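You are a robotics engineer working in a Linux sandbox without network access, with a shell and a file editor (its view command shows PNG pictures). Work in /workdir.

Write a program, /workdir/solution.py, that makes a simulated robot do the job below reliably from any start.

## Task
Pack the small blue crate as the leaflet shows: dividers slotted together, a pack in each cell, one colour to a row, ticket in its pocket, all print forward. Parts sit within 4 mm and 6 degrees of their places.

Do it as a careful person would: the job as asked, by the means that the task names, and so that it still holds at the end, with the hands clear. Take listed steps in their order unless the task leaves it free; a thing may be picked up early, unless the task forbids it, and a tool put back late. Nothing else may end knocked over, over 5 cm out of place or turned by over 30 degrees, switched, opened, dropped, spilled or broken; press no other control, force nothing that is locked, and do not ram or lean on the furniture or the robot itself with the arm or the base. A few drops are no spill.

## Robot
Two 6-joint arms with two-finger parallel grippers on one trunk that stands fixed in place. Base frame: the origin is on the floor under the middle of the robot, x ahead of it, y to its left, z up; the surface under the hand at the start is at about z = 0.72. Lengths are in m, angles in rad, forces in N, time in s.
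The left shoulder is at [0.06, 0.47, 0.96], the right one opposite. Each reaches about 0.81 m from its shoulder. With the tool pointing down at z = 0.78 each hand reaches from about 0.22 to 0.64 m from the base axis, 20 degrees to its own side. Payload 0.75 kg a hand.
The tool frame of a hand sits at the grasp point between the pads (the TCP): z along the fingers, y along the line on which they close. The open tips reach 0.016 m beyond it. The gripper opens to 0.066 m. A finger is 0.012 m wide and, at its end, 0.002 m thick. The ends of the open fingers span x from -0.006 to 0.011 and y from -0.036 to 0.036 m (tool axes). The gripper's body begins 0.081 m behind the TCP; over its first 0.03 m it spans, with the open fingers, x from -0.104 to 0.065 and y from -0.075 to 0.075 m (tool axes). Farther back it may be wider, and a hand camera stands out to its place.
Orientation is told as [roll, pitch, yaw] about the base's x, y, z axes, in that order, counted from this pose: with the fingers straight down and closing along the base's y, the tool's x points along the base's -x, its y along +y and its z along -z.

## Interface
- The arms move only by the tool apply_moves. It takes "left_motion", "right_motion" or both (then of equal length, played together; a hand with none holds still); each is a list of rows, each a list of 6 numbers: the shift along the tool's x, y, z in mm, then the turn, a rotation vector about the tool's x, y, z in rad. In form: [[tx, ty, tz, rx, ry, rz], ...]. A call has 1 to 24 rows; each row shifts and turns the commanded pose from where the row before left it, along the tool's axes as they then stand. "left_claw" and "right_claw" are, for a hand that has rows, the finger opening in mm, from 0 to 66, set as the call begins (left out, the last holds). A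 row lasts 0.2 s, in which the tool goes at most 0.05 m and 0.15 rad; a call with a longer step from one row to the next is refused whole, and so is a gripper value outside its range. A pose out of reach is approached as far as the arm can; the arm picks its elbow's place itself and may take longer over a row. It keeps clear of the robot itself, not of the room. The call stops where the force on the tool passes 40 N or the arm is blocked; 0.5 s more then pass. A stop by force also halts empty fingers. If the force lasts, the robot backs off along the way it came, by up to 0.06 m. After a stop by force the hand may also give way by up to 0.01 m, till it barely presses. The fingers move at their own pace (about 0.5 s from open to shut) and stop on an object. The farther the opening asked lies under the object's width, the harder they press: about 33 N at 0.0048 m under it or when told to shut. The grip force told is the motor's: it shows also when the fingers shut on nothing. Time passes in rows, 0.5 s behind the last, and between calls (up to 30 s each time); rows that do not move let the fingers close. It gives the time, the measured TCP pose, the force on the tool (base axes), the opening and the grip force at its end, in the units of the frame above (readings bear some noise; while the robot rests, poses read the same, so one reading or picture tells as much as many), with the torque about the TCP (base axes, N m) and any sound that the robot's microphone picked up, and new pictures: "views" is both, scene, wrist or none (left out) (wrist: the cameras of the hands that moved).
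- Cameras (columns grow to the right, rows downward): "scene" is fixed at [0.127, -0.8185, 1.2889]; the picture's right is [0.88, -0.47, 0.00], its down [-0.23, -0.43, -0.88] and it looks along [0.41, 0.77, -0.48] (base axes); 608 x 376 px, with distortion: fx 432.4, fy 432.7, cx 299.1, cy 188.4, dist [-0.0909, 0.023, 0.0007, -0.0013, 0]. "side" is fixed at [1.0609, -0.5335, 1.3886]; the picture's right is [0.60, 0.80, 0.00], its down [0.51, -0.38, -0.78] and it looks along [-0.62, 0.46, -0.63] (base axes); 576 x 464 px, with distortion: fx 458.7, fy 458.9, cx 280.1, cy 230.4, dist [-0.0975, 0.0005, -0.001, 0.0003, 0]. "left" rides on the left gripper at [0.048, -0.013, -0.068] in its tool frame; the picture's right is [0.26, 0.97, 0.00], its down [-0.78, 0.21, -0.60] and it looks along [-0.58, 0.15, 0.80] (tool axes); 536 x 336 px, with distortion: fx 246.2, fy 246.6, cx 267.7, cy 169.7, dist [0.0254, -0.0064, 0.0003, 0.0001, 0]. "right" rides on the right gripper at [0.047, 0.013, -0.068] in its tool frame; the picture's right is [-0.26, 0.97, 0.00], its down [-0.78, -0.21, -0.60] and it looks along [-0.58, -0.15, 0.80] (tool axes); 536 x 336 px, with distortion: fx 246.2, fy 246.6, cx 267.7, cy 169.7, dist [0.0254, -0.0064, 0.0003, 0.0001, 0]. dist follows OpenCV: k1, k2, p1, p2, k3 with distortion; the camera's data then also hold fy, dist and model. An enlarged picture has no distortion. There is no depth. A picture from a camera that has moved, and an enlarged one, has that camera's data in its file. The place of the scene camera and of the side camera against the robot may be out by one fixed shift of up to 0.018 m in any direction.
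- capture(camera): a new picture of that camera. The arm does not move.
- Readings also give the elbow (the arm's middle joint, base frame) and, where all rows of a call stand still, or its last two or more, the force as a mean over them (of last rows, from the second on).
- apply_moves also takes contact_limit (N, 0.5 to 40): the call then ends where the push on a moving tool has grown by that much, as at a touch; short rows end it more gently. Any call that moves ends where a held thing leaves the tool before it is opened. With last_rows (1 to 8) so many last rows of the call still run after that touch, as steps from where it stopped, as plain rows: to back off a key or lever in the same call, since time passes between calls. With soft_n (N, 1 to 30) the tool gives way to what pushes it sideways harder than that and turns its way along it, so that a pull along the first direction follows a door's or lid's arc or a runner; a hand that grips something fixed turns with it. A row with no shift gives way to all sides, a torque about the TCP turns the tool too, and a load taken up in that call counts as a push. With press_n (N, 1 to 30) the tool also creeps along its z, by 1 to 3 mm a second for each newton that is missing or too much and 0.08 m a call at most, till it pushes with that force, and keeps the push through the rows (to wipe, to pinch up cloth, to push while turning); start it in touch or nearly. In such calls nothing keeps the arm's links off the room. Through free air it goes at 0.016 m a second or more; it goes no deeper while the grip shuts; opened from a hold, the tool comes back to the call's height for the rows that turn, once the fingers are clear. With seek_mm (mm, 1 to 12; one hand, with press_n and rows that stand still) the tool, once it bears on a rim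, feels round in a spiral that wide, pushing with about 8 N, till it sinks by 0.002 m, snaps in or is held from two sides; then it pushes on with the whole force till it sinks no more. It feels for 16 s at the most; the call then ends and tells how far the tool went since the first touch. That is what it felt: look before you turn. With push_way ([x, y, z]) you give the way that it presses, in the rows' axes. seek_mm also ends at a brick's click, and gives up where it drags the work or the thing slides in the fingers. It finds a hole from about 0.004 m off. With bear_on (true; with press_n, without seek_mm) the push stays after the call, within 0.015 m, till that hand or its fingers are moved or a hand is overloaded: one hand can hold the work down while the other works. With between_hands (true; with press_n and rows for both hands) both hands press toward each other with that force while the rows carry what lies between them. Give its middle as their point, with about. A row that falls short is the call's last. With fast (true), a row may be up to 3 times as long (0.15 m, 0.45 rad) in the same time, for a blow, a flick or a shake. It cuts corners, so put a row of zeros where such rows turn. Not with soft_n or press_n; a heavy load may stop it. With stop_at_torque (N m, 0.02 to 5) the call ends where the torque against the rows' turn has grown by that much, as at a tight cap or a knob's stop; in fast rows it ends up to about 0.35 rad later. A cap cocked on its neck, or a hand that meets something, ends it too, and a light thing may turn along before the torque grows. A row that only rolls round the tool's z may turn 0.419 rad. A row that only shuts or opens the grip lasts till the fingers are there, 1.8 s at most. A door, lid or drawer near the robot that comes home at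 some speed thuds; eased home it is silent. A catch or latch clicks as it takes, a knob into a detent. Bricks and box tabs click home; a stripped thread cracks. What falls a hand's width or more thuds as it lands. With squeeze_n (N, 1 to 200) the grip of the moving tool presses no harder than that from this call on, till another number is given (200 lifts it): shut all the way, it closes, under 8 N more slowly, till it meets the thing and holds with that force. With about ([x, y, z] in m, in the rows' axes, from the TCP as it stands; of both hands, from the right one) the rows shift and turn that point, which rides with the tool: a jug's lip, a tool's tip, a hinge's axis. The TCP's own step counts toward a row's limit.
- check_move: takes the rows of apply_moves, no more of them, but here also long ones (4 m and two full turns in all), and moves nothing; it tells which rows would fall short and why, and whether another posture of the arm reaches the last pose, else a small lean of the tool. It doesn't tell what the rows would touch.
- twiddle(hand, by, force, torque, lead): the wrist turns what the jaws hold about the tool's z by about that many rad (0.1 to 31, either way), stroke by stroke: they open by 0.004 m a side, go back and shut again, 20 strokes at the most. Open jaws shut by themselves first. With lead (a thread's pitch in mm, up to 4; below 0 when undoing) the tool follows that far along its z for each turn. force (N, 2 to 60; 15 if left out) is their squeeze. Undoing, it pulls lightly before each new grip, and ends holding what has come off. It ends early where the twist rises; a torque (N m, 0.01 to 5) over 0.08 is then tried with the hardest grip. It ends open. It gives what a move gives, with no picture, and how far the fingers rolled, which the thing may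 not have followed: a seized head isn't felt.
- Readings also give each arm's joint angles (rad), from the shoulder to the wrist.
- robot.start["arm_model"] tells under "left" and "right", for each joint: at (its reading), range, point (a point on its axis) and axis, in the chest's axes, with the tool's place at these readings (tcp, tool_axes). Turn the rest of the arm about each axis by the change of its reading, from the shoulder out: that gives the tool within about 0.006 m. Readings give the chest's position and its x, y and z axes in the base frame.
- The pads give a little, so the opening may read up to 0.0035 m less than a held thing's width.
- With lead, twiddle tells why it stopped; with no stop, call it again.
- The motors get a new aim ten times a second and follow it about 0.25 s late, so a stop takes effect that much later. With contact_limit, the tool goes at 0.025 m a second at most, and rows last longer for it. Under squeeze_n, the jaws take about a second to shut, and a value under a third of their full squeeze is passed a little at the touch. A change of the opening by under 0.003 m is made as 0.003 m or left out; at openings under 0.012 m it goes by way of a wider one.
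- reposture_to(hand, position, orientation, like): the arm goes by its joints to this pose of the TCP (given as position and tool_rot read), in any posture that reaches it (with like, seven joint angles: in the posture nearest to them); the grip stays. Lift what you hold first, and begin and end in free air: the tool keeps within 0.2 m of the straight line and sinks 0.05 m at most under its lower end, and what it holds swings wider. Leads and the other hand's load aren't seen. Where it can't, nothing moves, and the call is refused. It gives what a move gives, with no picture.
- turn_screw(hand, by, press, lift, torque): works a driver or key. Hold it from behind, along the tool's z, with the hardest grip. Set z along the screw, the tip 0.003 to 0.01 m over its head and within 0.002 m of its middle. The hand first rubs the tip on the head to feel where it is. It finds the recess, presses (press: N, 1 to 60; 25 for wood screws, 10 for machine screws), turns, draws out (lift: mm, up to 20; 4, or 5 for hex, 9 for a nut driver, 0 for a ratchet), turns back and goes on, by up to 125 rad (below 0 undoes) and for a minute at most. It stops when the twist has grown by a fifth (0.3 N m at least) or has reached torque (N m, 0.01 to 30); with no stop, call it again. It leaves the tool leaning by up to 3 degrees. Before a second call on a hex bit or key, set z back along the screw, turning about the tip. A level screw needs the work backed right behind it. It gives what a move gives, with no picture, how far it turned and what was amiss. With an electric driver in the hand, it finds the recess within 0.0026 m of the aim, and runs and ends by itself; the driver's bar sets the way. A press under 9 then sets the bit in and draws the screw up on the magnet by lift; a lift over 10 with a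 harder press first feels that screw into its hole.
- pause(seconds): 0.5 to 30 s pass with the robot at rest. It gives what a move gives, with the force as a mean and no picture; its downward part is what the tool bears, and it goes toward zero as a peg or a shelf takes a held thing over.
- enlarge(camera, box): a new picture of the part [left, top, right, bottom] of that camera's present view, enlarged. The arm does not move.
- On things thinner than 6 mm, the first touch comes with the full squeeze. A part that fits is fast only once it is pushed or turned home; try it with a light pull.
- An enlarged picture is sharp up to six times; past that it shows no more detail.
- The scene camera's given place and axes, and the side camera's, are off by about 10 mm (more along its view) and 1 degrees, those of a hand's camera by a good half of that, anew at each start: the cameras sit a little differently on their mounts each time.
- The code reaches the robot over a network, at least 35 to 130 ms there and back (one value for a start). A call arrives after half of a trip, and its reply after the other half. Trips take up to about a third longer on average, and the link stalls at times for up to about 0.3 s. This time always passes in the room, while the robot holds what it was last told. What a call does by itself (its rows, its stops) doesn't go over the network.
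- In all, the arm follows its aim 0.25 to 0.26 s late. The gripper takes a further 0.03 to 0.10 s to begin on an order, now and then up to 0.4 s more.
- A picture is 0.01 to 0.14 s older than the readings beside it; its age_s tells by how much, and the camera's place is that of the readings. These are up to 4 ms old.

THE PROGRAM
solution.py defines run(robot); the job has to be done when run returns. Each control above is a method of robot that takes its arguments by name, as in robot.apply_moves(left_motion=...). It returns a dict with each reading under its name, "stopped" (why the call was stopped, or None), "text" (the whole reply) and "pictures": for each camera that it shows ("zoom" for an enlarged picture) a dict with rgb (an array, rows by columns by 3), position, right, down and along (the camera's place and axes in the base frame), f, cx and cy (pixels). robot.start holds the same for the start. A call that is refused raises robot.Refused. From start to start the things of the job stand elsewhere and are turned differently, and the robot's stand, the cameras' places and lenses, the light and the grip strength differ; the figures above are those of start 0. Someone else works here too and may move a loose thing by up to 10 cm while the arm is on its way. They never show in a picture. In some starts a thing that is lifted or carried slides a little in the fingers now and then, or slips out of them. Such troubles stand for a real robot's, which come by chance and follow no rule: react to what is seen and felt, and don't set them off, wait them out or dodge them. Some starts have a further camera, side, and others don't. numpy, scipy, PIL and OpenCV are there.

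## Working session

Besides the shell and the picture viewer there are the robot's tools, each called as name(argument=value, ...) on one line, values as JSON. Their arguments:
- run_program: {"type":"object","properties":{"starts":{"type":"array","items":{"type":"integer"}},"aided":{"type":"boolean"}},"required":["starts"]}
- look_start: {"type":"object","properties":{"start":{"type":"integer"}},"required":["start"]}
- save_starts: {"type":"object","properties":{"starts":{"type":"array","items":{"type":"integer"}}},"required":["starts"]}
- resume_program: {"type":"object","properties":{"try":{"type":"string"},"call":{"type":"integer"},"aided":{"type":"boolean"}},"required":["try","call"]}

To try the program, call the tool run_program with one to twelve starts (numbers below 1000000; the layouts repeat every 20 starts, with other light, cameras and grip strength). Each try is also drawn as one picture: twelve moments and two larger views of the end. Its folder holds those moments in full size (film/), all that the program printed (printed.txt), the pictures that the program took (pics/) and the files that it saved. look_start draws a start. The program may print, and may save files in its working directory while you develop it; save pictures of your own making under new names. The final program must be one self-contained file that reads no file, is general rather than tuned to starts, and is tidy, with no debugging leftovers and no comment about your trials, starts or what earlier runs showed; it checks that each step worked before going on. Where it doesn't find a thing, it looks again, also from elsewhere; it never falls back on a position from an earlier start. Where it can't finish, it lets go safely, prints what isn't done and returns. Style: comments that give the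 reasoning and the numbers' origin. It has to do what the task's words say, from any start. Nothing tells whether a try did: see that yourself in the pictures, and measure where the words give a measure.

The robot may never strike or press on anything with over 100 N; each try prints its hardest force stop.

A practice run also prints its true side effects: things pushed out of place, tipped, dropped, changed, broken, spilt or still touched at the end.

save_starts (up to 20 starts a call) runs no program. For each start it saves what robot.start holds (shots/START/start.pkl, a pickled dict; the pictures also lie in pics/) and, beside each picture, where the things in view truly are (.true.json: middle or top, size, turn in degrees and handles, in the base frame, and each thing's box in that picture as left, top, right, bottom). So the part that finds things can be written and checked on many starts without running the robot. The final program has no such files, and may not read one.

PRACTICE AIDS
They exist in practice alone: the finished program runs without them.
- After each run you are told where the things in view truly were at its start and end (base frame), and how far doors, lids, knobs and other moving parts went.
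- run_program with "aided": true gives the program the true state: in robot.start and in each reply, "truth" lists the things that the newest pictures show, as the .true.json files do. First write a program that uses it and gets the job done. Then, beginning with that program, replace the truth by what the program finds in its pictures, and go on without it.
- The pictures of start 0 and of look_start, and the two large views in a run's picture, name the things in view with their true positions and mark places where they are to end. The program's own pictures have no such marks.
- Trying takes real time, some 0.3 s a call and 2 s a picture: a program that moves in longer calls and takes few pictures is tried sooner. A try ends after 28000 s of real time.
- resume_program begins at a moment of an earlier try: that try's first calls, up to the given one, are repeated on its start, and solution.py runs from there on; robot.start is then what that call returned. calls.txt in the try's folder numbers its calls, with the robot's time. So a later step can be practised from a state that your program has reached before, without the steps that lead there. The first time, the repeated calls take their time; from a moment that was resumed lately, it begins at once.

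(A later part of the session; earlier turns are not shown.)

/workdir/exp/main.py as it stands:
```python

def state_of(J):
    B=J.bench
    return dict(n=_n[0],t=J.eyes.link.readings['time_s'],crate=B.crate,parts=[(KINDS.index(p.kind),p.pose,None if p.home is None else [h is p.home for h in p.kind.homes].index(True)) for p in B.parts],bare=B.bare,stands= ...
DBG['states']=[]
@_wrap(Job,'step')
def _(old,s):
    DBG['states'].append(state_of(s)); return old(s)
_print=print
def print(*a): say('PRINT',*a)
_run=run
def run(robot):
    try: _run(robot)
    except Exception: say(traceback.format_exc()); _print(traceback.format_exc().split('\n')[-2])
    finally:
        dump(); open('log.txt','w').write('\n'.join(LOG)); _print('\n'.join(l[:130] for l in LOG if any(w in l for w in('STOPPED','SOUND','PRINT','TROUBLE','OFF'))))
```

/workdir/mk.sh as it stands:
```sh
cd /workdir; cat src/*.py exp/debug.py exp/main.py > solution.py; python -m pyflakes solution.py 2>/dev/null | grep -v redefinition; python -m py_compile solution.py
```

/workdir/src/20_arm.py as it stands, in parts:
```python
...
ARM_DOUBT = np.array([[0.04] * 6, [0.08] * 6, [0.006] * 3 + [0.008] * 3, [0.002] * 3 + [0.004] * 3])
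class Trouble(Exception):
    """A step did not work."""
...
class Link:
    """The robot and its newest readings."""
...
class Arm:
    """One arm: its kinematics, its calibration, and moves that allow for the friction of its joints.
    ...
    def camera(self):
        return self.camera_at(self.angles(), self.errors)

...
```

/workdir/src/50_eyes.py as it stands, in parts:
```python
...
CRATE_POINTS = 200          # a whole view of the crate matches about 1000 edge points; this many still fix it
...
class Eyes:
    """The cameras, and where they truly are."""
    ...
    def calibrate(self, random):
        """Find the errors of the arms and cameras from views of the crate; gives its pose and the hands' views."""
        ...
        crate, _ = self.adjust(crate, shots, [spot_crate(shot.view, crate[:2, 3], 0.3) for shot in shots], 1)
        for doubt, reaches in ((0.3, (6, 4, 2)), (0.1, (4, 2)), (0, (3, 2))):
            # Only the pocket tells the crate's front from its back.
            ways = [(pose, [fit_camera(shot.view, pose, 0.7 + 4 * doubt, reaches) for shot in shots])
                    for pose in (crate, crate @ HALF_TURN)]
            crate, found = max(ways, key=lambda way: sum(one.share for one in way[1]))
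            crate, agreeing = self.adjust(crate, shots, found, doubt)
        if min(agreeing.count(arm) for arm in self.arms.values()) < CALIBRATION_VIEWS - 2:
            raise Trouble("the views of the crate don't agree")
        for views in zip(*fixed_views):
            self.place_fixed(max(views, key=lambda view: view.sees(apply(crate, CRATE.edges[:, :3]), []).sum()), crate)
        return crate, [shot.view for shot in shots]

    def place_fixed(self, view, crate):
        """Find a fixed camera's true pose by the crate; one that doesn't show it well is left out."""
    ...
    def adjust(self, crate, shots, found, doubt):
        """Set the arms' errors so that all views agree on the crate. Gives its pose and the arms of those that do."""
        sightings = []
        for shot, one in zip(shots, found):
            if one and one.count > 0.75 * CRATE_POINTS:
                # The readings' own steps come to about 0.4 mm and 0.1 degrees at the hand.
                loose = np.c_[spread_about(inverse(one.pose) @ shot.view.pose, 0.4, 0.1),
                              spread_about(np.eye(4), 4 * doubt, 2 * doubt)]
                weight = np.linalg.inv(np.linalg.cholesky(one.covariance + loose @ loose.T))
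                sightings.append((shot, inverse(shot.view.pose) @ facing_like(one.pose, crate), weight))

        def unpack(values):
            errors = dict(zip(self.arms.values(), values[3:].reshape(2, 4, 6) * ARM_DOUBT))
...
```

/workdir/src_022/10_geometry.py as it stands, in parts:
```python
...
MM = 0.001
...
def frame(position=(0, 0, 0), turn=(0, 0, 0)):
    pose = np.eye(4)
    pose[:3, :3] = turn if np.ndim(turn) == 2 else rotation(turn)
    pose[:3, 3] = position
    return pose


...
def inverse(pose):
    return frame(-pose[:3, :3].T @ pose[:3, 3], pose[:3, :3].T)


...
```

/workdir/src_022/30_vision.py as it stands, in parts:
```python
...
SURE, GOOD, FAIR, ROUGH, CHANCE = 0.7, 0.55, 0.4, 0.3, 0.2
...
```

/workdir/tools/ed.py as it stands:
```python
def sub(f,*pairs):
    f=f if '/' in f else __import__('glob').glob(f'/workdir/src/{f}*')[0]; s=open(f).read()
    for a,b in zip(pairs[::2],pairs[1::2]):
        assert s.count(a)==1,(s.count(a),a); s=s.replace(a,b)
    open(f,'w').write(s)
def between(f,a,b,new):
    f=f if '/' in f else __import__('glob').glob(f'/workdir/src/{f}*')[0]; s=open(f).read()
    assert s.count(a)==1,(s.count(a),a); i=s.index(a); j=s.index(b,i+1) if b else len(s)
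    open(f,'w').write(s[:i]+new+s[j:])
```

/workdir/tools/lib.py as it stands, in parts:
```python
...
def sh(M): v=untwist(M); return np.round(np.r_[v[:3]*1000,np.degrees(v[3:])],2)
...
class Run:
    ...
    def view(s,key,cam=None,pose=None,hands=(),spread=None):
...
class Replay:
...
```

```bash
cd /workdir; cat src/20_arm.py; cd tools; cat > z4.py <<'E'
import pickle,glob,numpy as np,sys
for d in sorted(glob.glob('/workdir/runs/'+sys.argv[1]+'*')):
    D=pickle.load(open(d+'/dbg.pkl','rb')); o=[]
    for r in ((6,4,2),(4,2)):
        G=[f for f in D['fits'] if f['shape']=='CRATE' and tuple(f['reaches'])==r][:44]; g=max(G[:22],G[22:],key=lambda g:sum(f['share'] for f in g))
        o.append([(round(f['share'],2),f['count']) for f in g if f['share']<.4])
    if any(o): print(d.split('/')[-1],o)
E
python z4.py '02[12]'
```

```text
# ---------------------------------------------------------------------------
# Arms
# ---------------------------------------------------------------------------

DOWN = np.diag([-1.0, 1, -1, 1])    # the tool's axes with the fingers straight down
JOINTS = [0, 1, 3, 4, 5, 6]         # the third entry of the robot's joint lists is no joint
ROWS_PER_CALL, ROW_SHIFT, ROW_TURN = 24, 0.049, 0.148       # just inside the robot's limits
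FAST, SLOW, CREEP = 40 * MM, 12 * MM, 3 * MM                # length of a row
USUAL_MISS = np.repeat([3 * MM, 0.01], 3)                   # a move that ends farther off has met something

# How far an arm may differ from its readings (one standard deviation): the joints' zeros (rad), their give under
# the hand's weight (rad for a metre of lever), the camera's seat on the hand and the arm's on the trunk (m, rad).
ARM_DOUBT = np.array([[0.04] * 6, [0.08] * 6, [0.006] * 3 + [0.008] * 3, [0.002] * 3 + [0.004] * 3])


class Trouble(Exception):
    """A step did not work."""


class Stopped(Trouble):
    """The robot cut a move short."""


class Missing(Trouble):
    """A thing is not where it was last seen."""


class Link:
    """The robot and its newest readings."""

    def __init__(self, robot):
        self.robot, self.readings = robot, dict(robot.start)

    def call(self, name, **arguments):
        try:
            reply = getattr(self.robot, name)(**arguments)
        except self.robot.Refused as refusal:
            raise Trouble(f"the robot refused {name}: {refusal}") from refusal
        self.readings.update(reply)
        return reply


def told_pose(picture):
    left, _, right = np.linalg.svd(np.column_stack([picture["right"], picture["down"], picture["along"]]))
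    return frame(picture["position"], left @ right)


class Arm:
    """One arm: its kinematics, its calibration, and moves that allow for the friction of its joints.

    Angles are those of a right arm; the left one counts its waist and its two rolls the other way round.
    """

    def __init__(self, link, side):
        start = link.robot.start
        model = start["arm_model"][side]
        points, axes = np.array(model["point"]), np.array(model["axis"])
        upper = points[3] - points[1]
        self.link, self.side = link, side
        self.shoulder = points[1] + start["chest position"]
        self.outward = np.sign(self.shoulder[1])
        self.upper, self.fore = np.linalg.norm(upper), np.linalg.norm(points[5] - points[3])
        self.hand = np.linalg.norm(model["tcp"] - points[5])
        self.crank = np.arctan2(np.cross([0, 0, 1], upper) @ axes[1], upper[2]) - model["at"][1]
        signs = np.where([1, 0, 0, 1, 0, 1], -self.outward, 1)
        self.limits = np.sort(np.array(model["range"])[JOINTS] * signs[:, None]) + [0.05, -0.05]    # room for leads
        # A nearly straight elbow or wrist can't be steered, and a forearm rolled on its back would swing round.
        self.limits[2, 0], self.limits[3], self.limits[4, 0] = self.crank + 0.26, (-1.5, 1.5), 0.25
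        self.mount = inverse(self.read_pose()) @ told_pose(start["pictures"][side])
        # The hands are sent straight down at the start; what is read beyond that is sag.
        self.command = frame(start[side + "_position"], np.round(self.read_pose()[:3, :3]))
        self.errors = np.zeros_like(ARM_DOUBT)
        self.lead_errors = np.zeros((2, 6))
        self.opening_asked = round(self.opening() / MM)

    def links(self, q):
        """The poses of the upper arm and the forearm at these joint angles, each with its z toward the hand."""
        upper = frame(self.shoulder, [0, 0, q[0]]) @ frame(turn=[0, q[1] + self.crank, 0])
        return upper, upper @ frame([0, 0, self.upper], [0, q[2] - self.crank, 0])

    def forward(self, q):
        """The tool's pose at these joint angles, as the motors reckon it."""
        wrist = rotation([0, 0, q[3]]) @ rotation([0, q[4], 0]) @ rotation([0, 0, q[5]])
        return self.links(q)[1] @ frame([0, 0, self.fore] + self.hand * wrist[:, 2], wrist)

    def backward(self, poses):
        """The joint angles for one such pose or an array of them; the arm is straight where they are too far."""
        reach = poses[..., :3, 3] - self.hand * poses[..., :3, 2] - self.shoulder
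        span = np.clip(np.linalg.norm(reach, axis=-1), 0.05, self.upper + self.fore - 1e-6)
        heading, slope = np.arctan2(reach[..., 1], reach[..., 0]), np.arccos(unit(reach)[..., 2])
        upper = slope - np.arccos((self.upper ** 2 + span ** 2 - self.fore ** 2) / (2 * self.upper * span))
        fore = slope + np.arccos((self.fore ** 2 + span ** 2 - self.upper ** 2) / (2 * self.fore * span))
        x, y, z = (poses[..., row, :3] for row in range(3))
        cos, sin = np.cos(heading)[..., None], np.sin(heading)[..., None]
        x, y = cos * x + sin * y, cos * y - sin * x
        cos, sin = np.cos(fore)[..., None], np.sin(fore)[..., None]
        x, z = cos * x - sin * z, cos * z + sin * x
        return np.stack([heading, upper - self.crank, fore - upper + self.crank, np.arctan2(y[..., 2], x[..., 2]),
                         np.arccos(np.clip(z[..., 2], -1, 1)), np.arctan2(z[..., 1], -z[..., 0])], -1)

    def levers(self, q):
        """The lever of the hand's weight about each joint; the weight acts about 0.08 m beyond the wrist."""
        fore = q[1] + q[2]
        ahead = 0.08 * (np.sin(fore) * np.cos(q[4]) + np.cos(fore) * np.sin(q[4]) * np.cos(q[3]))
        elbow = self.fore * np.sin(fore) + ahead
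        return np.array([0, self.upper * np.sin(q[1] + self.crank) + elbow, elbow,
                         -0.08 * np.sin(fore) * np.sin(q[4]) * np.sin(q[3]),
                         0.08 * (np.cos(fore) * np.sin(q[4]) + np.sin(fore) * np.cos(q[4]) * np.cos(q[3])), 0])

    def seat(self, errors):
        return frame(self.shoulder) @ twist(errors[3]) @ frame(-self.shoulder)

    def tool_at(self, q, errors):
        return self.seat(errors) @ self.forward(q + errors[0] + errors[1] * self.levers(q))

    def camera_at(self, q, errors):
        return self.tool_at(q, errors) @ self.mount @ twist(errors[2])

    def angles_for(self, pose):
        """The readings at which the tool truly has this pose."""
        q = self.backward(inverse(self.seat(self.errors)) @ pose) - self.errors[0]
        return q - self.errors[1] * self.levers(q - self.errors[1] * self.levers(q))

    def room(self, poses):
        """How far (rad) the joint nearest to its end is from it at these true poses."""
        stretched = self.levers([0, 0.6, 0.8, 0, 1.7, 0])       # reach runs out in about this posture
        q = self.backward(inverse(self.seat(self.errors)) @ poses) - self.errors[0] - self.errors[1] * stretched
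        # The last roll needs the least room, as no correction asks much of it.
        return (np.minimum(q - self.limits[:, 0], self.limits[:, 1] - q) * [1, 1, 1, 1, 1, 2.5]).min(-1)

    def read_pose(self):
        roll, pitch, yaw = self.link.readings[self.side + "_tool_rot"]
        turn = rotation([0, 0, yaw]) @ rotation([0, pitch, 0]) @ rotation([roll, 0, 0])
        return frame(self.link.readings[self.side + "_position"], turn) @ DOWN

    def angles(self):
        return self.backward(self.read_pose())

    def tool(self):
        return self.tool_at(self.angles(), self.errors)

    def camera(self):
        return self.camera_at(self.angles(), self.errors)

    def opening(self):
        return self.link.readings[self.side + "_grip_width"]

    def looking(self, eye, target, yaw):
        """The tool's pose, near this yaw, with the camera at the eye and the target in view above the fingers."""
        # The fingers fill the picture's lower third; the middle of the rest is 0.24 focal lengths above its centre.
        ray = rotation([0, 0, yaw]) @ DOWN[:3, :3] @ self.mount[:3, :3] @ unit(np.array([0, -0.24, 1]))
        sight = unit(target - eye)
        turn = rotation(unit(np.cross(ray, sight)) * np.arccos(np.clip(ray @ sight, -1, 1)))
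        turn = turn @ rotation([0, 0, yaw]) @ DOWN[:3, :3]
        return frame(eye - turn @ self.mount[:3, 3], turn)

    def lead(self, q, direction):
        """How far the command has to be ahead of joints that move up (1) or down (-1), or hold still (0).

        The figures come from stepping each joint to and fro; the shoulder's grow with the arm's lever.
        What they miss is learnt from every move.
        """
        lever = self.levers(q)[1]
        sag = np.array([0, -0.045 * (lever - 0.3), 0, 0, -0.008, 0])
        friction = np.array([0.003, 0.009 + 0.025 * lever, 0.006, 0.003, 0.005, 0.003])
        up = (1 + direction) / 2
        return sag + friction * direction + (1 - up) * self.lead_errors[0] + up * self.lead_errors[1]

    def send(self, commands, opening=None):
        """Take the commanded pose through these poses."""
        rows, poses = [], [self.command]
        for goal in commands:
            change = untwist(inverse(poses[-1]) @ goal)
            count = int(max(np.linalg.norm(change[:3]) / ROW_SHIFT, np.linalg.norm(change[3:]) / ROW_TURN)) + 1
            for to_go in range(count, 0, -1):
                change = untwist(inverse(poses[-1]) @ goal) / to_go
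                rows.append([*map(float, change[:3] / MM), *map(float, change[3:])])
                poses.append(poses[-1] @ twist(change))
        claw = {} if opening is None else {self.side + "_claw": opening}
        for first in range(0, len(rows), ROWS_PER_CALL):
            some = rows[first:first + ROWS_PER_CALL]
            reply = self.link.call("apply_moves", **{self.side + "_motion": some}, **claw)
            self.command = poses[first + len(some)]
            if reply["stopped"] or "out of reach" in reply["text"]:
                self.command = self.read_pose()
                raise Stopped(f"the {self.side} arm was stopped: {reply['stopped'] or 'out of reach'}")

    def follow(self, path):
        """Take the joints through these angles, and leave them at rest in the middle of their friction."""
        last, direction, commands = self.angles(), np.zeros(6), []
        path = np.unwrap([last, *path], axis=0)[1:]
        # Where the elbow can't straighten enough, shoulder and wrist make up for it: the arm then just falls short.
        path += np.maximum(self.limits[2, 0] - path[:, 2:3], 0) * [0, -0.5, 1, 0, -0.5, 0]
        path = np.clip(path, *self.limits.T)
        for q in path:
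            moving = abs(q - last) > 0.0007         # under this, the readings' own steps decide
            direction, last = np.where(moving, np.sign(q - last), direction), np.where(moving, q, last)
            commands.append(self.forward(q + self.lead(q, direction)))
        # Four still rows are three times the arm's lag.
        self.send(commands + commands[-1:] * 4 + [self.forward(path[-1] + self.lead(path[-1], np.zeros(6)))])
        # A miss comes from the leads or from the command, which drifts as its rows add up; each takes a tenth of it.
        miss = np.clip(path[-1] - self.angles(), -0.01, 0.01)
        self.lead_errors += 0.1 * miss * [direction < 0, direction > 0] - 0.01 * self.lead_errors
        miss = np.clip(untwist(inverse(self.forward(path[-1])) @ self.read_pose()), -USUAL_MISS, USUAL_MISS)
        self.command = self.command @ twist(0.1 * miss)

    def slide(self, *goals, row=SLOW):
        """Move the tool straight to one true pose after the other."""
        path = []
        for start, goal in zip([self.tool(), *goals], goals):
            change = untwist(inverse(start) @ goal)
            count = int(max(np.linalg.norm(change[:3]), np.linalg.norm(change[3:]) * ROW_SHIFT / ROW_TURN) / row) + 1
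            path += [self.angles_for(start @ twist(change * k / count)) for k in range(1, count + 1)]
        self.follow(path)

    def settle(self, pose, grip, points, play):
        """A move ends a millimetre or two off; correct it until these points of a held thing are within the play."""
        goal, trim = pose @ grip, np.zeros(6)
        for _ in range(6):
            miss = apply(inverse(pose) @ self.tool() @ inverse(grip), points) - points
            # A hand that stays much too high rests on something, and correcting would only press on that.
            if (abs(miss) < play).all() or miss[..., 2].min() > 3 * USUAL_MISS[2]:
                return
            # About half of a miss comes again in the next move.
            trim = np.clip(0.7 * trim + 0.4 * untwist(inverse(self.tool()) @ goal), -USUAL_MISS, USUAL_MISS)
            self.slide(goal @ twist(trim))

    def travel(self, goal):
        """Move the wrist straight across, and turn the tool about the vertical the way that its roll allows."""
        start = self.tool()
        if abs(goal - start).max() < 0.02:
            return
        whole = goal[:3, :3] @ start[:3, :3].T
        waist, *_, roll = self.angles_for(goal) - self.angles()
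        yaw = waist - roll + wrap(np.arctan2(whole[1, 0] - whole[0, 1], whole[0, 0] + whole[1, 1]) - waist + roll)
        lean = rotation_vector(rotation([0, 0, -yaw]) @ whole)
        first, last = (apply(pose, [0, 0, -self.hand]) for pose in (start, goal))
        turning = np.hypot(yaw, np.linalg.norm(lean))
        count = int(max(np.linalg.norm(last - first), turning * ROW_SHIFT / ROW_TURN) / FAST) + 1
        path = []
        for part in np.arange(1, count + 1) / count:
            turn = rotation([0, 0, yaw * part]) @ rotation(lean * part) @ start[:3, :3]
            path.append(self.angles_for(frame(first + (last - first) * part + self.hand * turn[:, 2], turn)))
        self.follow(path)

    def set_fingers(self, opening):
        """Ask for an opening (mm); tells whether the fingers have got there."""
        if opening != self.opening_asked or abs(self.opening() / MM - opening) > 3:
            self.opening_asked = opening
            self.send([self.command] * 4, opening)
        return abs(self.opening() / MM - opening) < 3
```

```bash
cd /workdir/tools; python - <<'E'
from ed import *
sub('50',"            if one and one.count > 0.75 * CRATE_POINTS:","            if one and one.share > ROUGH and one.count > 0.75 * CRATE_POINTS:")
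E
cat > z5.py <<'E'
from lib import *
R=Run(sys.argv[1]); keys=[k for k,v in R.D['views'].items() if v[0] in('left','right')][:22]
if R.D['views'][keys[8]][0]=='right': keys=keys[:8]+keys[11:]+keys[8:11]
C=R.D['states'][0]['crate']; ref=None
for at,*d in eval(sys.argv[2]):
    L=Link(Replay(R)); arms={h:Arm(L,h) for h in('right','left')}; E=Eyes(L,arms); E.fixed={}; it=iter(enumerate(keys))
    shift=C[:3,:3]@np.r_[d,0]*MM
    def look(cam,points=None):
        i,k=next(it); v=R.view(k); L.readings.update(R.link.readings)
        if i<at: L.readings[cam+'_position']=np.add(L.readings[cam+'_position'],shift)
        assert v.camera==cam; v.pose=arms[cam].camera(); return v
    E.look=look; E.park=lambda a:0; E.first_sight=lambda:frame(shift)@C; E.calibration_poses=lambda *a:[0]*11
    for a in arms.values(): a.travel=lambda p:0
    oa=E.adjust; last={}
    def adj(c,s,f,d):
        r=oa(c,s,f,d); last.update(f=f,r=r); return r
    E.adjust=adj
    try: E.calibrate(None); res='accepted'
    except Trouble as t: res='FLAGGED'
    e=np.array([a.errors/ARM_DOUBT for a in arms.values()]); print(at,d,res,sh(inverse(C)@last['r'][0]),'%.1f/%.1f'%(abs(e).max(),np.linalg.norm(e)),' '.join('%2d'%(f.share*100) for f in last['f']),flush=True)
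E
(timeout 560 python z5.py 022_start216 "[(8,0,0),(8,14,0),(8,0,14),(8,24,0),(8,8,0),(4,14,0),(2,24,0),(14,14,0),(14,24,0)]" > /tmp/a.txt 2>&1 &
timeout 560 python z5.py 021_start209 "[(8,0,0),(8,14,0),(8,0,14),(8,24,0),(8,0,24),(8,17,17),(20,24,0),(19,28,0),(8,40,0)]" > /tmp/b.txt 2>&1; wait); cat /tmp/a.txt /tmp/b.txt
```

```text
8 [0, 0] accepted [-0.01 -0.03  0.    0.    0.    0.06] 1.5/3.6 64 64 58 70 61 72 60 71 56 56 63 61 60 61 60 59 60 64 66 71 65 71
8 [14, 0] accepted [ 5.06 -0.57  0.    0.    0.    0.19] 2.0/4.5 63 66 56 71 60 71 59 69 57 56 63 60 60 60 61 58 61 64 65 48 44 34
8 [0, 14] FLAGGED [-4.79  7.27  0.    0.    0.    0.78] 1.5/3.5 63 63 58 71 60 72 60 71 57 56 63 61 60 61 60 58 61 65 66 18 18 28
8 [24, 0] FLAGGED [ 7.81 -2.32  0.    0.    0.    0.36] 2.5/5.0 62 65 55 72 58 70 60 69 57 56 63 61 59 59 60 54 61 64 65 25 24 27
8 [8, 0] accepted [2.15 0.05 0.   0.   0.   0.15] 1.5/3.8 63 65 58 71 60 71 60 69 57 56 63 61 60 61 60 58 61 64 66 71 66 33
4 [14, 0] accepted [ 1.18 -0.05  0.    0.    0.    0.16] 1.5/3.7 36 36 44 40 62 72 60 71 57 56 64 61 60 60 60 58 61 65 66 70 65 70
2 [24, 0] accepted [ 0.09 -0.06  0.    0.    0.    0.1 ] 1.5/3.6 34 30 58 70 62 71 60 71 56 56 64 61 60 60 60 58 61 65 65 70 66 71
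14 [14, 0] accepted [11.17 -0.79  0.    0.    0.    0.25] 1.6/3.6 63 63 57 71 60 71 60 70 57 56 63 60 60 58 36 43 37 39 37 49 45 34
14 [24, 0] FLAGGED [10.68 -6.27  0.    0.    0.    0.99] 1.2/4.2 63 66 55 71 59 72 59 70 35 22 28 21 29 38 47 45 35 46 37 25 25 24
8 [0, 0] accepted [ 0.23  0.07  0.    0.    0.   -0.05] 2.5/3.3 59 78 70 70 67 70 63 72 49 57 52 51 57 58 51 55 54 61 65 67 71 65
8 [14, 0] accepted [ 7.89  5.15  0.    0.    0.   -0.9 ] 2.4/3.4 60 78 70 70 68 69 62 73 48 56 52 51 57 58 51 55 53 61 65 40 48 41
8 [0, 14] FLAGGED [ 1.75  8.33  0.    0.    0.   -0.16] 2.6/4.3 59 79 70 71 67 70 64 72 48 57 51 50 57 57 52 55 53 61 66 25 23 21
8 [24, 0] FLAGGED [13.92 10.62  0.    0.    0.   -1.57] 2.1/3.6 30 34 70 70 40 69 62 52 49 57 52 51 57 58 52 55 54 61 65 27 46 39
8 [0, 24] FLAGGED [ 3.92 14.56  0.    0.    0.   -0.24] 2.7/5.4 59 79 70 71 65 71 63 73 48 56 51 50 55 57 52 55 53 60 65 15 14 12
8 [17, 17] FLAGGED [11.62 16.15  0.    0.    0.   -1.17] 2.6/4.3 59 78 70 70 66 70 63 72 49 57 51 50 57 58 52 55 53 61 65  7  9 10
20 [24, 0] accepted [24.04  0.03  0.    0.    0.   -0.08] 2.4/3.3 59 78 70 70 67 70 63 73 48 56 52 51 57 57 52 56 54 61 65 68 28 41
19 [28, 0] accepted [28.43  0.56  0.    0.    0.   -0.13] 2.3/3.3 60 78 70 69 67 69 62 73 49 56 51 50 57 57 51 56 53 60 65 37 40 39
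8 [40, 0] accepted [21.92 13.19  0.    0.    0.   -2.42] 2.3/4.1 61 78 70 69 67 69 63 73 49 57 53 51 57 57 51 55 53 61 64 39 36 37
```

```bash
cd /workdir/tools; python - <<'E'
from ed import *
sub('50','''            raise Trouble("the views of the crate don't agree")
''','''            raise Trouble("the views of the crate don't agree")
        # Out by whole windows, a view may seem to agree, but then a third of its edges are no longer matched.
        shares = [one.share for shot, one in zip(shots, found) if shot.arm is first]
        if np.mean(shares[-3:]) < 0.75 * np.mean(shares[:-3]):
            raise Trouble("the crate has moved between the views")
''')
E
python - <<'E'
import pickle,glob,numpy as np
r=[]
for d in sorted(glob.glob('/workdir/runs/0[12][0-9]_*')):
    try: D=pickle.load(open(d+'/dbg.pkl','rb'))
    except Exception: continue
    G=[f for f in D['fits'] if f['shape']=='CRATE' and tuple(f['reaches'])==(3,2)][:44]
    if len(G)<44: continue
    g=max(G[:22],G[22:],key=lambda g:sum(f['share'] for f in g))
    for h in('right','left'):
        s=[f['share'] for f in g if f['views'][0][1]==h]
        if len(s)==11: r.append((round(np.mean(s[-3:])/np.mean(s[:-3]),2),d.split('/')[-1],h))
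print(len(r),sorted(r)[:8])
E
(timeout 500 python z5.py 022_start216 "[(8,0,0),(8,14,0),(14,14,0)]" > /tmp/a.txt 2>&1 &
timeout 500 python z5.py 021_start209 "[(8,0,0),(8,14,0),(8,40,0)]" > /tmp/b.txt 2>&1; wait); cat /tmp/a.txt /tmp/b.txt | cut -c1-70
```

```text
150 [(np.float64(0.78), '015_start152', 'left'), (np.float64(0.89), '018_start192', 'left'), (np.float64(0.9), '018_start183', 'left'), (np.float64(0.91), '020_start192', 'left'), (np.float64(0.91), '022_start999998', 'left'), (np.float64(0.92), '015_start152', 'right'), (np.float64(0.92), '022_start214', 'left'), (np.float64(0.93), '017_start176', 'left')]
8 [0, 0] accepted [-0.01 -0.03  0.    0.    0.    0.06] 1.5/3.6 64 64 
8 [14, 0] FLAGGED [ 5.06 -0.57  0.    0.    0.    0.19] 2.0/4.5 63 66 
14 [14, 0] FLAGGED [11.17 -0.79  0.    0.    0.    0.25] 1.6/3.6 63 63
8 [0, 0] accepted [ 0.23  0.07  0.    0.    0.   -0.05] 2.5/3.3 59 78 
8 [14, 0] FLAGGED [ 7.89  5.15  0.    0.    0.   -0.9 ] 2.4/3.4 60 78 
8 [40, 0] FLAGGED [21.92 13.19  0.    0.    0.   -2.42] 2.3/4.1 61 78 
```

```bash
cd /workdir; cat src/10_geometry.py src/80_hands.py
```

```text
"""Packs the small blue crate: two long and two short dividers, nine packs in three rows, and the ticket.

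The parts have a millimetre or two of play, while arms and cameras are several millimetres and degrees from where they
are said to be. So the crate, which has many sharp edges, serves as the yardstick for everything:

1. Each hand views the crate from many postures. That gives the errors of the arms and the cameras.
2. The hands look over the table for the loose parts, the side that their print is on, and bare places.
3. Each part is pinched by its top and lowered by stages, and at each stage it is measured against the crate. Where no
   hand reaches both a part and its place, the crate is slid nearer or a pack is stood on the table for a new grip.
4. A part is measured again once it is let go, and so is the crate's content after each step of the leaflet. What is
   off its place is set right. After a setback the hands are cleared and everything is looked at anew.
"""

import collections
import contextlib
import copy
import functools
import itertools

import cv2
import numpy as np
from scipy.linalg import block_diag, eigvalsh
from scipy.optimize import least_squares

MM = 0.001
DEG = np.pi / 180


# ---------------------------------------------------------------------------
# Poses: 4 x 4 matrices; a small change of pose is [shift, rotation vector]
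# ---------------------------------------------------------------------------

def rotation(vector):
    return cv2.Rodrigues(np.asarray(vector, float).reshape(3, 1))[0]


def rotation_vector(matrix):
    """OpenCV rounds very small turns to none, which would spoil derivatives, so it is used only near a half turn."""
    axis = np.array([matrix[2, 1] - matrix[1, 2], matrix[0, 2] - matrix[2, 0], matrix[1, 0] - matrix[0, 1]]) / 2
    sine, cosine = np.linalg.norm(axis), (np.trace(matrix) - 1) / 2
    if cosine < -0.9:
        return cv2.Rodrigues(np.ascontiguousarray(matrix))[0].ravel()
    return axis if sine < 1e-12 else axis * np.arctan2(sine, cosine) / sine


def frame(position=(0, 0, 0), turn=(0, 0, 0)):
    pose = np.eye(4)
    pose[:3, :3] = turn if np.ndim(turn) == 2 else rotation(turn)
    pose[:3, 3] = position
    return pose


def twist(change):
    return frame(change[:3], change[3:6])


def untwist(pose):
    return np.r_[pose[:3, 3], rotation_vector(pose[:3, :3])]


def inverse(pose):
    return frame(-pose[:3, :3].T @ pose[:3, 3], pose[:3, :3].T)


def carried(pose):
    """The matrix that takes a small change of this pose into the axes in which the pose is given."""
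    axes = pose[:3, :3]
    return np.block([[axes, np.cross(pose[:3, 3], axes.T).T], [np.zeros((3, 3)), axes]])


def apply(pose, points):
    return np.asarray(points) @ pose[:3, :3].T + pose[:3, 3]


def apply_each(poses, points):
    return points @ np.swapaxes(poses[..., :3, :3], -1, -2) + poses[..., None, :3, 3]


def unit(vectors):
    return vectors / (np.linalg.norm(vectors, axis=-1, keepdims=True) + 1e-12)


def yaw_of(pose):
    return np.arctan2(pose[1, 0], pose[0, 0])


def wrap(angle):
    return (angle + np.pi) % (2 * np.pi) - np.pi


def upright(x, y, z, yaw):
    return frame([x, y, z], [0, 0, yaw])


HALF_TURN = np.diag([-1.0, -1, 1, 1])
CORNERS = np.array(list(itertools.product((-1, 1), repeat=3)))


def facing_like(pose, other):
    """Of a pose and its half turn, the one that is nearer to another."""
    return pose if pose[:3, 0] @ other[:3, 0] > 0 else pose @ HALF_TURN


def raised(pose, height):
    return frame([0, 0, height]) @ pose



# ---------------------------------------------------------------------------
# Handling: every move toward a thing is steered by a fresh measurement
# ---------------------------------------------------------------------------

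BACKED_OFF = frame([0.018, 0, -0.06])   # from here a hand's camera sees what lies before its fingers
DRAWN_BACK = frame([0, 0, -0.035])      # and here the fingertips are just clear of what they held

# Openings (mm): the widest that fits between the cards in their stand, one that frees a pack's header and bag, and
# one that frees a card and still fits between the ticket and the packs.
GAPE, PACK_FREED, CARD_FREED = 26, 24, 14


class Hand:
    """An arm at work, while the other one stands off and watches.

    Of the part that it holds it knows the grip that was meant, the grip as last seen, and where it was taken from.
    """

    def __init__(self, bench, arm):
        self.bench, self.eyes, self.arm = bench, bench.eyes, arm
        self.other, = (other for other in self.eyes.arms.values() if other is not arm)
        self.part = self.meant = self.grip = self.origin = None

    def holds(self):
        # Shut on the thinnest part, the fingers read a good millimetre.
        return self.part is not None and self.arm.opening() > 0.5 * MM

    def has_entered(self):
        """Whether the part's foot is below all ledges of the crate, where its grooves, cell or pocket guide it."""
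        pose = self.arm.tool() @ inverse(self.grip)
        return self.bench.holds(pose) and apply(pose, self.part.kind.foot)[:, 2].max() < TABLE + 0.061

    def make_room(self, start, goal, elsewhere=False):
        """Send the other hand off to its side, to where it sees a sheet at the goal least edge-on."""
        other, target, merits, poses = self.other, apply(self.bench.crate, [0, 0, 0.18]), [], []
        # Either hand, with its wrist, may lean about 0.2 m toward the other.
        aside = max(0.45, *(other.outward * np.array([start[1, 3], goal[1, 3], target[1]]) + [0.42, 0.42, 0.5]))
        for ahead in (0.36, 0.42, 0.3, 0.48, 0.54):
            eye = np.array([ahead, other.outward * aside, 1.1])
            poses.append(other.looking(eye, target, np.arctan2(*(target - eye)[1::-1])))
            merits.append(2 * is_aloft(other, poses[-1]) + min(abs(unit(eye - goal[:3, 3]) @ goal[:3, 1]), 0.4)
                          + (elsewhere and abs(ahead - other.camera()[0, 3]) > 0.09))
        other.travel(poses[np.argmax(merits)])
        other.set_fingers(66)

    def views_of(self, part):
        """Pictures of a part and the crate from all cameras, each placed anew by the crate in its picture."""
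        bench = self.bench
        points = np.r_[apply(bench.crate, CRATE.corners), apply(part.pose, part.kind.shape.corners)]
        views = [self.eyes.look(self.arm.side)]
        views += [self.eyes.look(camera, points) for camera in (self.other.side, *self.eyes.fixed)]
        if not bench.track_crate(views):
            raise Missing("the crate has been moved")
        return views

    def measure_standing(self, part):
        """Measure the part before the fingers: in the crate with all cameras, elsewhere with the hand's own."""
        views = self.views_of(part) if self.bench.holds(part.pose) else [self.eyes.look(self.arm.side)]
        for doubt in (3, 6):
            found = fit_standing(views, part.kind, part.pose, self.bench.solids(part), doubt)
            if found.share > FAIR and found.count > 11:         # seen edge-on, only its top shows
                part.pose = found.pose
                return
        raise Missing(f"a {part.kind.name} is not where it was")

    def note_grip(self, tool):
        """The pads keep a part square between them, so it can only have slid and turned in their plane."""
        slip = untwist(inverse(tool) @ self.part.pose @ self.meant) * [1, 0, 1, 0, 1, 0]
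        self.grip = self.meant @ inverse(twist(slip))

    def measure_held(self):
        """Measure where the part truly is, and with that how it sits in the fingers."""
        arm, part = self.arm, self.part
        if not self.holds():
            raise Missing(f"a {part.kind.name} is not in the fingers")
        part.pose = arm.tool() @ inverse(self.grip)
        views = self.views_of(part)
        tool = views[0].pose @ inverse(arm.camera()) @ arm.tool()
        found = fit_held(views, part.kind, tool @ inverse(self.grip), apply(self.grip, [0, 0, PINCH]),
                         self.bench.solids(part))
        # The wrong divider would match along its top and foot, but next to nothing at its ends.
        if found.share < FAIR or found.count < 15 or found.least_share < 0.06:
            raise Trouble(f"a {part.kind.name} can't be made out in the fingers")
        part.pose = found.pose
        self.note_grip(tool)

    def take(self, part, grip):
        """Look at the part from close by, pinch it, and check that it is between the fingers."""
        arm = self.arm
        arm.set_fingers(GAPE)
        arm.travel(aloft(arm, part.pose, grip))
        arm.slide(part.pose @ grip @ BACKED_OFF)
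        self.measure_standing(part)
        arm.slide(part.pose @ grip @ DRAWN_BACK, part.pose @ grip)
        arm.settle(part.pose, grip, apply(grip, [0, 0, PINCH]), np.array([2, 1.2, 2.5]) * MM)
        arm.set_fingers(0)
        self.part, self.meant = part, grip
        self.note_grip(arm.tool())
        self.origin = arm.tool() @ inverse(self.grip)
        if not self.holds():
            raise Missing(f"the fingers missed a {part.kind.name}")

    def lift(self):
        """Draw the part straight up until it is free, then bring it to carrying height."""
        arm, grip = self.arm, self.grip
        pose = arm.tool() @ inverse(grip)
        clear = raised(pose, max(HOVER - apply(pose, self.part.kind.foot)[:, 2].min(), 0))
        arm.slide(clear @ grip, aloft(arm, upright(*pose[:3, 3], yaw_of(pose)), grip))

    def bring(self, place, stages):
        """Carry the part to a place, given in the crate's frame, and lower it there."""
        self.lift()
        self.arm.travel(aloft(self.arm, self.bench.crate @ place, self.grip))
        self.lower(place, stages, 0)

    def short_of_neighbours(self, goal, grip):
        """The goal, raised until the fingers clear what is packed.

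        A part that has slid can bring them down on its neighbour or wedge them in a slot; then it is let go sooner.
        """
        for other in self.bench.packed():
            points = apply(other.pose, other.kind.shape.edges[:, :3])
            while touches(points, [(fingers(3), self.bench.crate @ goal @ grip)], 2 * MM).any():
                goal = raised(goal, MM)
        return goal

    def lower(self, place, stages, stage):
        """Lower the part by stages. It goes on only where it is seen to be in line, and back where it has caught."""
        arm, bench, kind = self.arm, self.bench, self.part.kind
        self.measure_held()
        for _ in range(len(stages) + 12):       # going back costs two rounds, so this allows for six catches
            height, play = np.split(np.multiply(stages[stage], MM), [1])
            grip = inverse(self.part.pose) @ arm.tool()
            goal = self.short_of_neighbours(raised(place, height[0] - place[2, 3]), grip)
            tool = bench.crate @ goal @ grip
            if arm.room(tool) < -0.05:
                raise Trouble(f"a {kind.name} has slid so that its place is out of reach")
            # The part is brought into line first, within 2 cm of sinking, and then goes straight down.
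            arm.slide(raised(tool, max(arm.tool()[2, 3] - tool[2, 3] - 0.02, 0)), tool, row=CREEP if stage else SLOW)
            arm.settle(bench.crate @ goal, grip, kind.foot, 0.8 * play)
            self.measure_held()
            miss = apply(inverse(bench.crate @ goal) @ self.part.pose, kind.foot) - kind.foot
            if miss[:, 2].max() > play[2] + MM:
                stage = max(stage - 1, 0)
            elif (miss < play).all() and (-miss < play)[:, :2].all():
                if stage == len(stages) - 1:
                    return
                stage += 1
        raise Trouble(f"a {kind.name} does not go in")

    def release(self, opening):
        """Open the fingers. Jammed in a divider's slot they would take it along, so then they rise and try again."""
        arm, start = self.arm, self.arm.tool()
        for height in (6, 12, 18, 0):
            if arm.set_fingers(opening):
                self.part = None
                return
            arm.set_fingers(0)
            arm.slide(raised(start, height * MM), row=CREEP)
        raise Trouble(f"the {arm.side} hand does not open")

    def let_go(self, place):
        """Release the part, which sinks the last millimetres to its place, and see how it stands."""
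        arm, part = self.arm, self.part
        self.release(PACK_FREED if part.kind.is_pack else CARD_FREED)
        part.pose = raised(part.pose, TABLE + place[2, 3] - part.pose[2, 3])
        arm.slide(arm.tool() @ DRAWN_BACK, arm.tool() @ BACKED_OFF)
        arm.set_fingers(GAPE)
        self.measure_standing(part)
        arm.slide(aloft(arm, part.pose, self.meant), row=FAST)

    def put_back(self, origin):
        """Stand the part where it was taken from. The same readings mean the same place, so this needs no camera."""
        arm, grip = self.arm, self.grip
        self.lift()
        arm.travel(aloft(arm, origin, grip))
        for aside in (0, 2 * MM, -2 * MM, 0):
            pose = origin @ frame([0, aside, 0])
            arm.slide(raised(pose, 0.03) @ grip)
            arm.settle(raised(pose, 0.03), grip, self.part.kind.foot, np.array([3, 1, 4]) * MM)
            arm.slide(pose @ grip, row=CREEP)
            # A card that misses its slot stays 20 mm high, on top of the stand.
            if (arm.tool() @ inverse(grip))[2, 3] < pose[2, 3] + 8 * MM:
                break
        self.part.pose = origin

    def set_down(self):
        """Lower the part straight down until it stands on something, which shows as the hand staying behind."""
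        arm, start = self.arm, self.arm.tool()
        with contextlib.suppress(Stopped):
            for depth in np.arange(0, (start @ inverse(self.grip))[2, 3] - TABLE, 5 * MM):
                arm.slide(raised(start, -depth), row=CREEP)
                if arm.tool()[2, 3] > start[2, 3] - depth + 4 * MM:
                    break
        self.part.pose = arm.tool() @ inverse(self.grip)

    def withdraw(self):
        """After any trouble: let go of what is held, and rise clear of everything. Putting back is tried only once."""
        arm, origin, self.origin = self.arm, self.origin, None
        if self.holds() and (origin is None or self.has_entered()):
            self.set_down()
        elif self.holds():
            self.put_back(origin)
        if arm.opening() < CARD_FREED * MM:
            self.release(CARD_FREED)
        self.part = None
        if arm.tool()[2, 3] < ALOFT - 0.01:
            clear = arm.tool() @ DRAWN_BACK
            arm.slide(clear, raised(clear, ALOFT + 0.025 - clear[2, 3]))

    def slide_crate(self, grip, place):
        """Pinch the crate's rim and slide it over the table, looking at it before and after."""
        arm, bench = self.arm, self.bench
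        goal, cameras = bench.crate @ place, (*self.eyes.arms, *self.eyes.fixed)
        self.make_room(bench.crate @ grip, goal @ grip)
        arm.set_fingers(30)
        arm.travel(aloft(arm, bench.crate, grip))
        arm.slide(raised(bench.crate, 0.06) @ grip)
        if not bench.track_crate([self.eyes.look(camera) for camera in cameras]):
            raise Missing("the crate has been moved")
        arm.slide(raised(bench.crate, 0.04) @ grip, bench.crate @ grip)
        arm.set_fingers(0)
        if arm.opening() < 4 * MM:      # on the rim they read over 6 mm
            raise Missing("the fingers missed the crate's rim")
        arm.slide(goal @ grip, row=CREEP)
        bench.set_crate(arm.tool() @ inverse(grip))
        arm.slide(arm.tool())       # takes the pull off, so that the hand doesn't spring when it opens
        arm.set_fingers(30)
        arm.slide(raised(bench.crate, 0.06) @ grip, aloft(arm, bench.crate, grip))
        bench.track_crate([self.eyes.look(camera) for camera in cameras])
```

```bash
cd /workdir; sh mk.sh; cat exp/inject4.py >> solution.py; python -m py_compile solution.py
```

```text
(no output)
```

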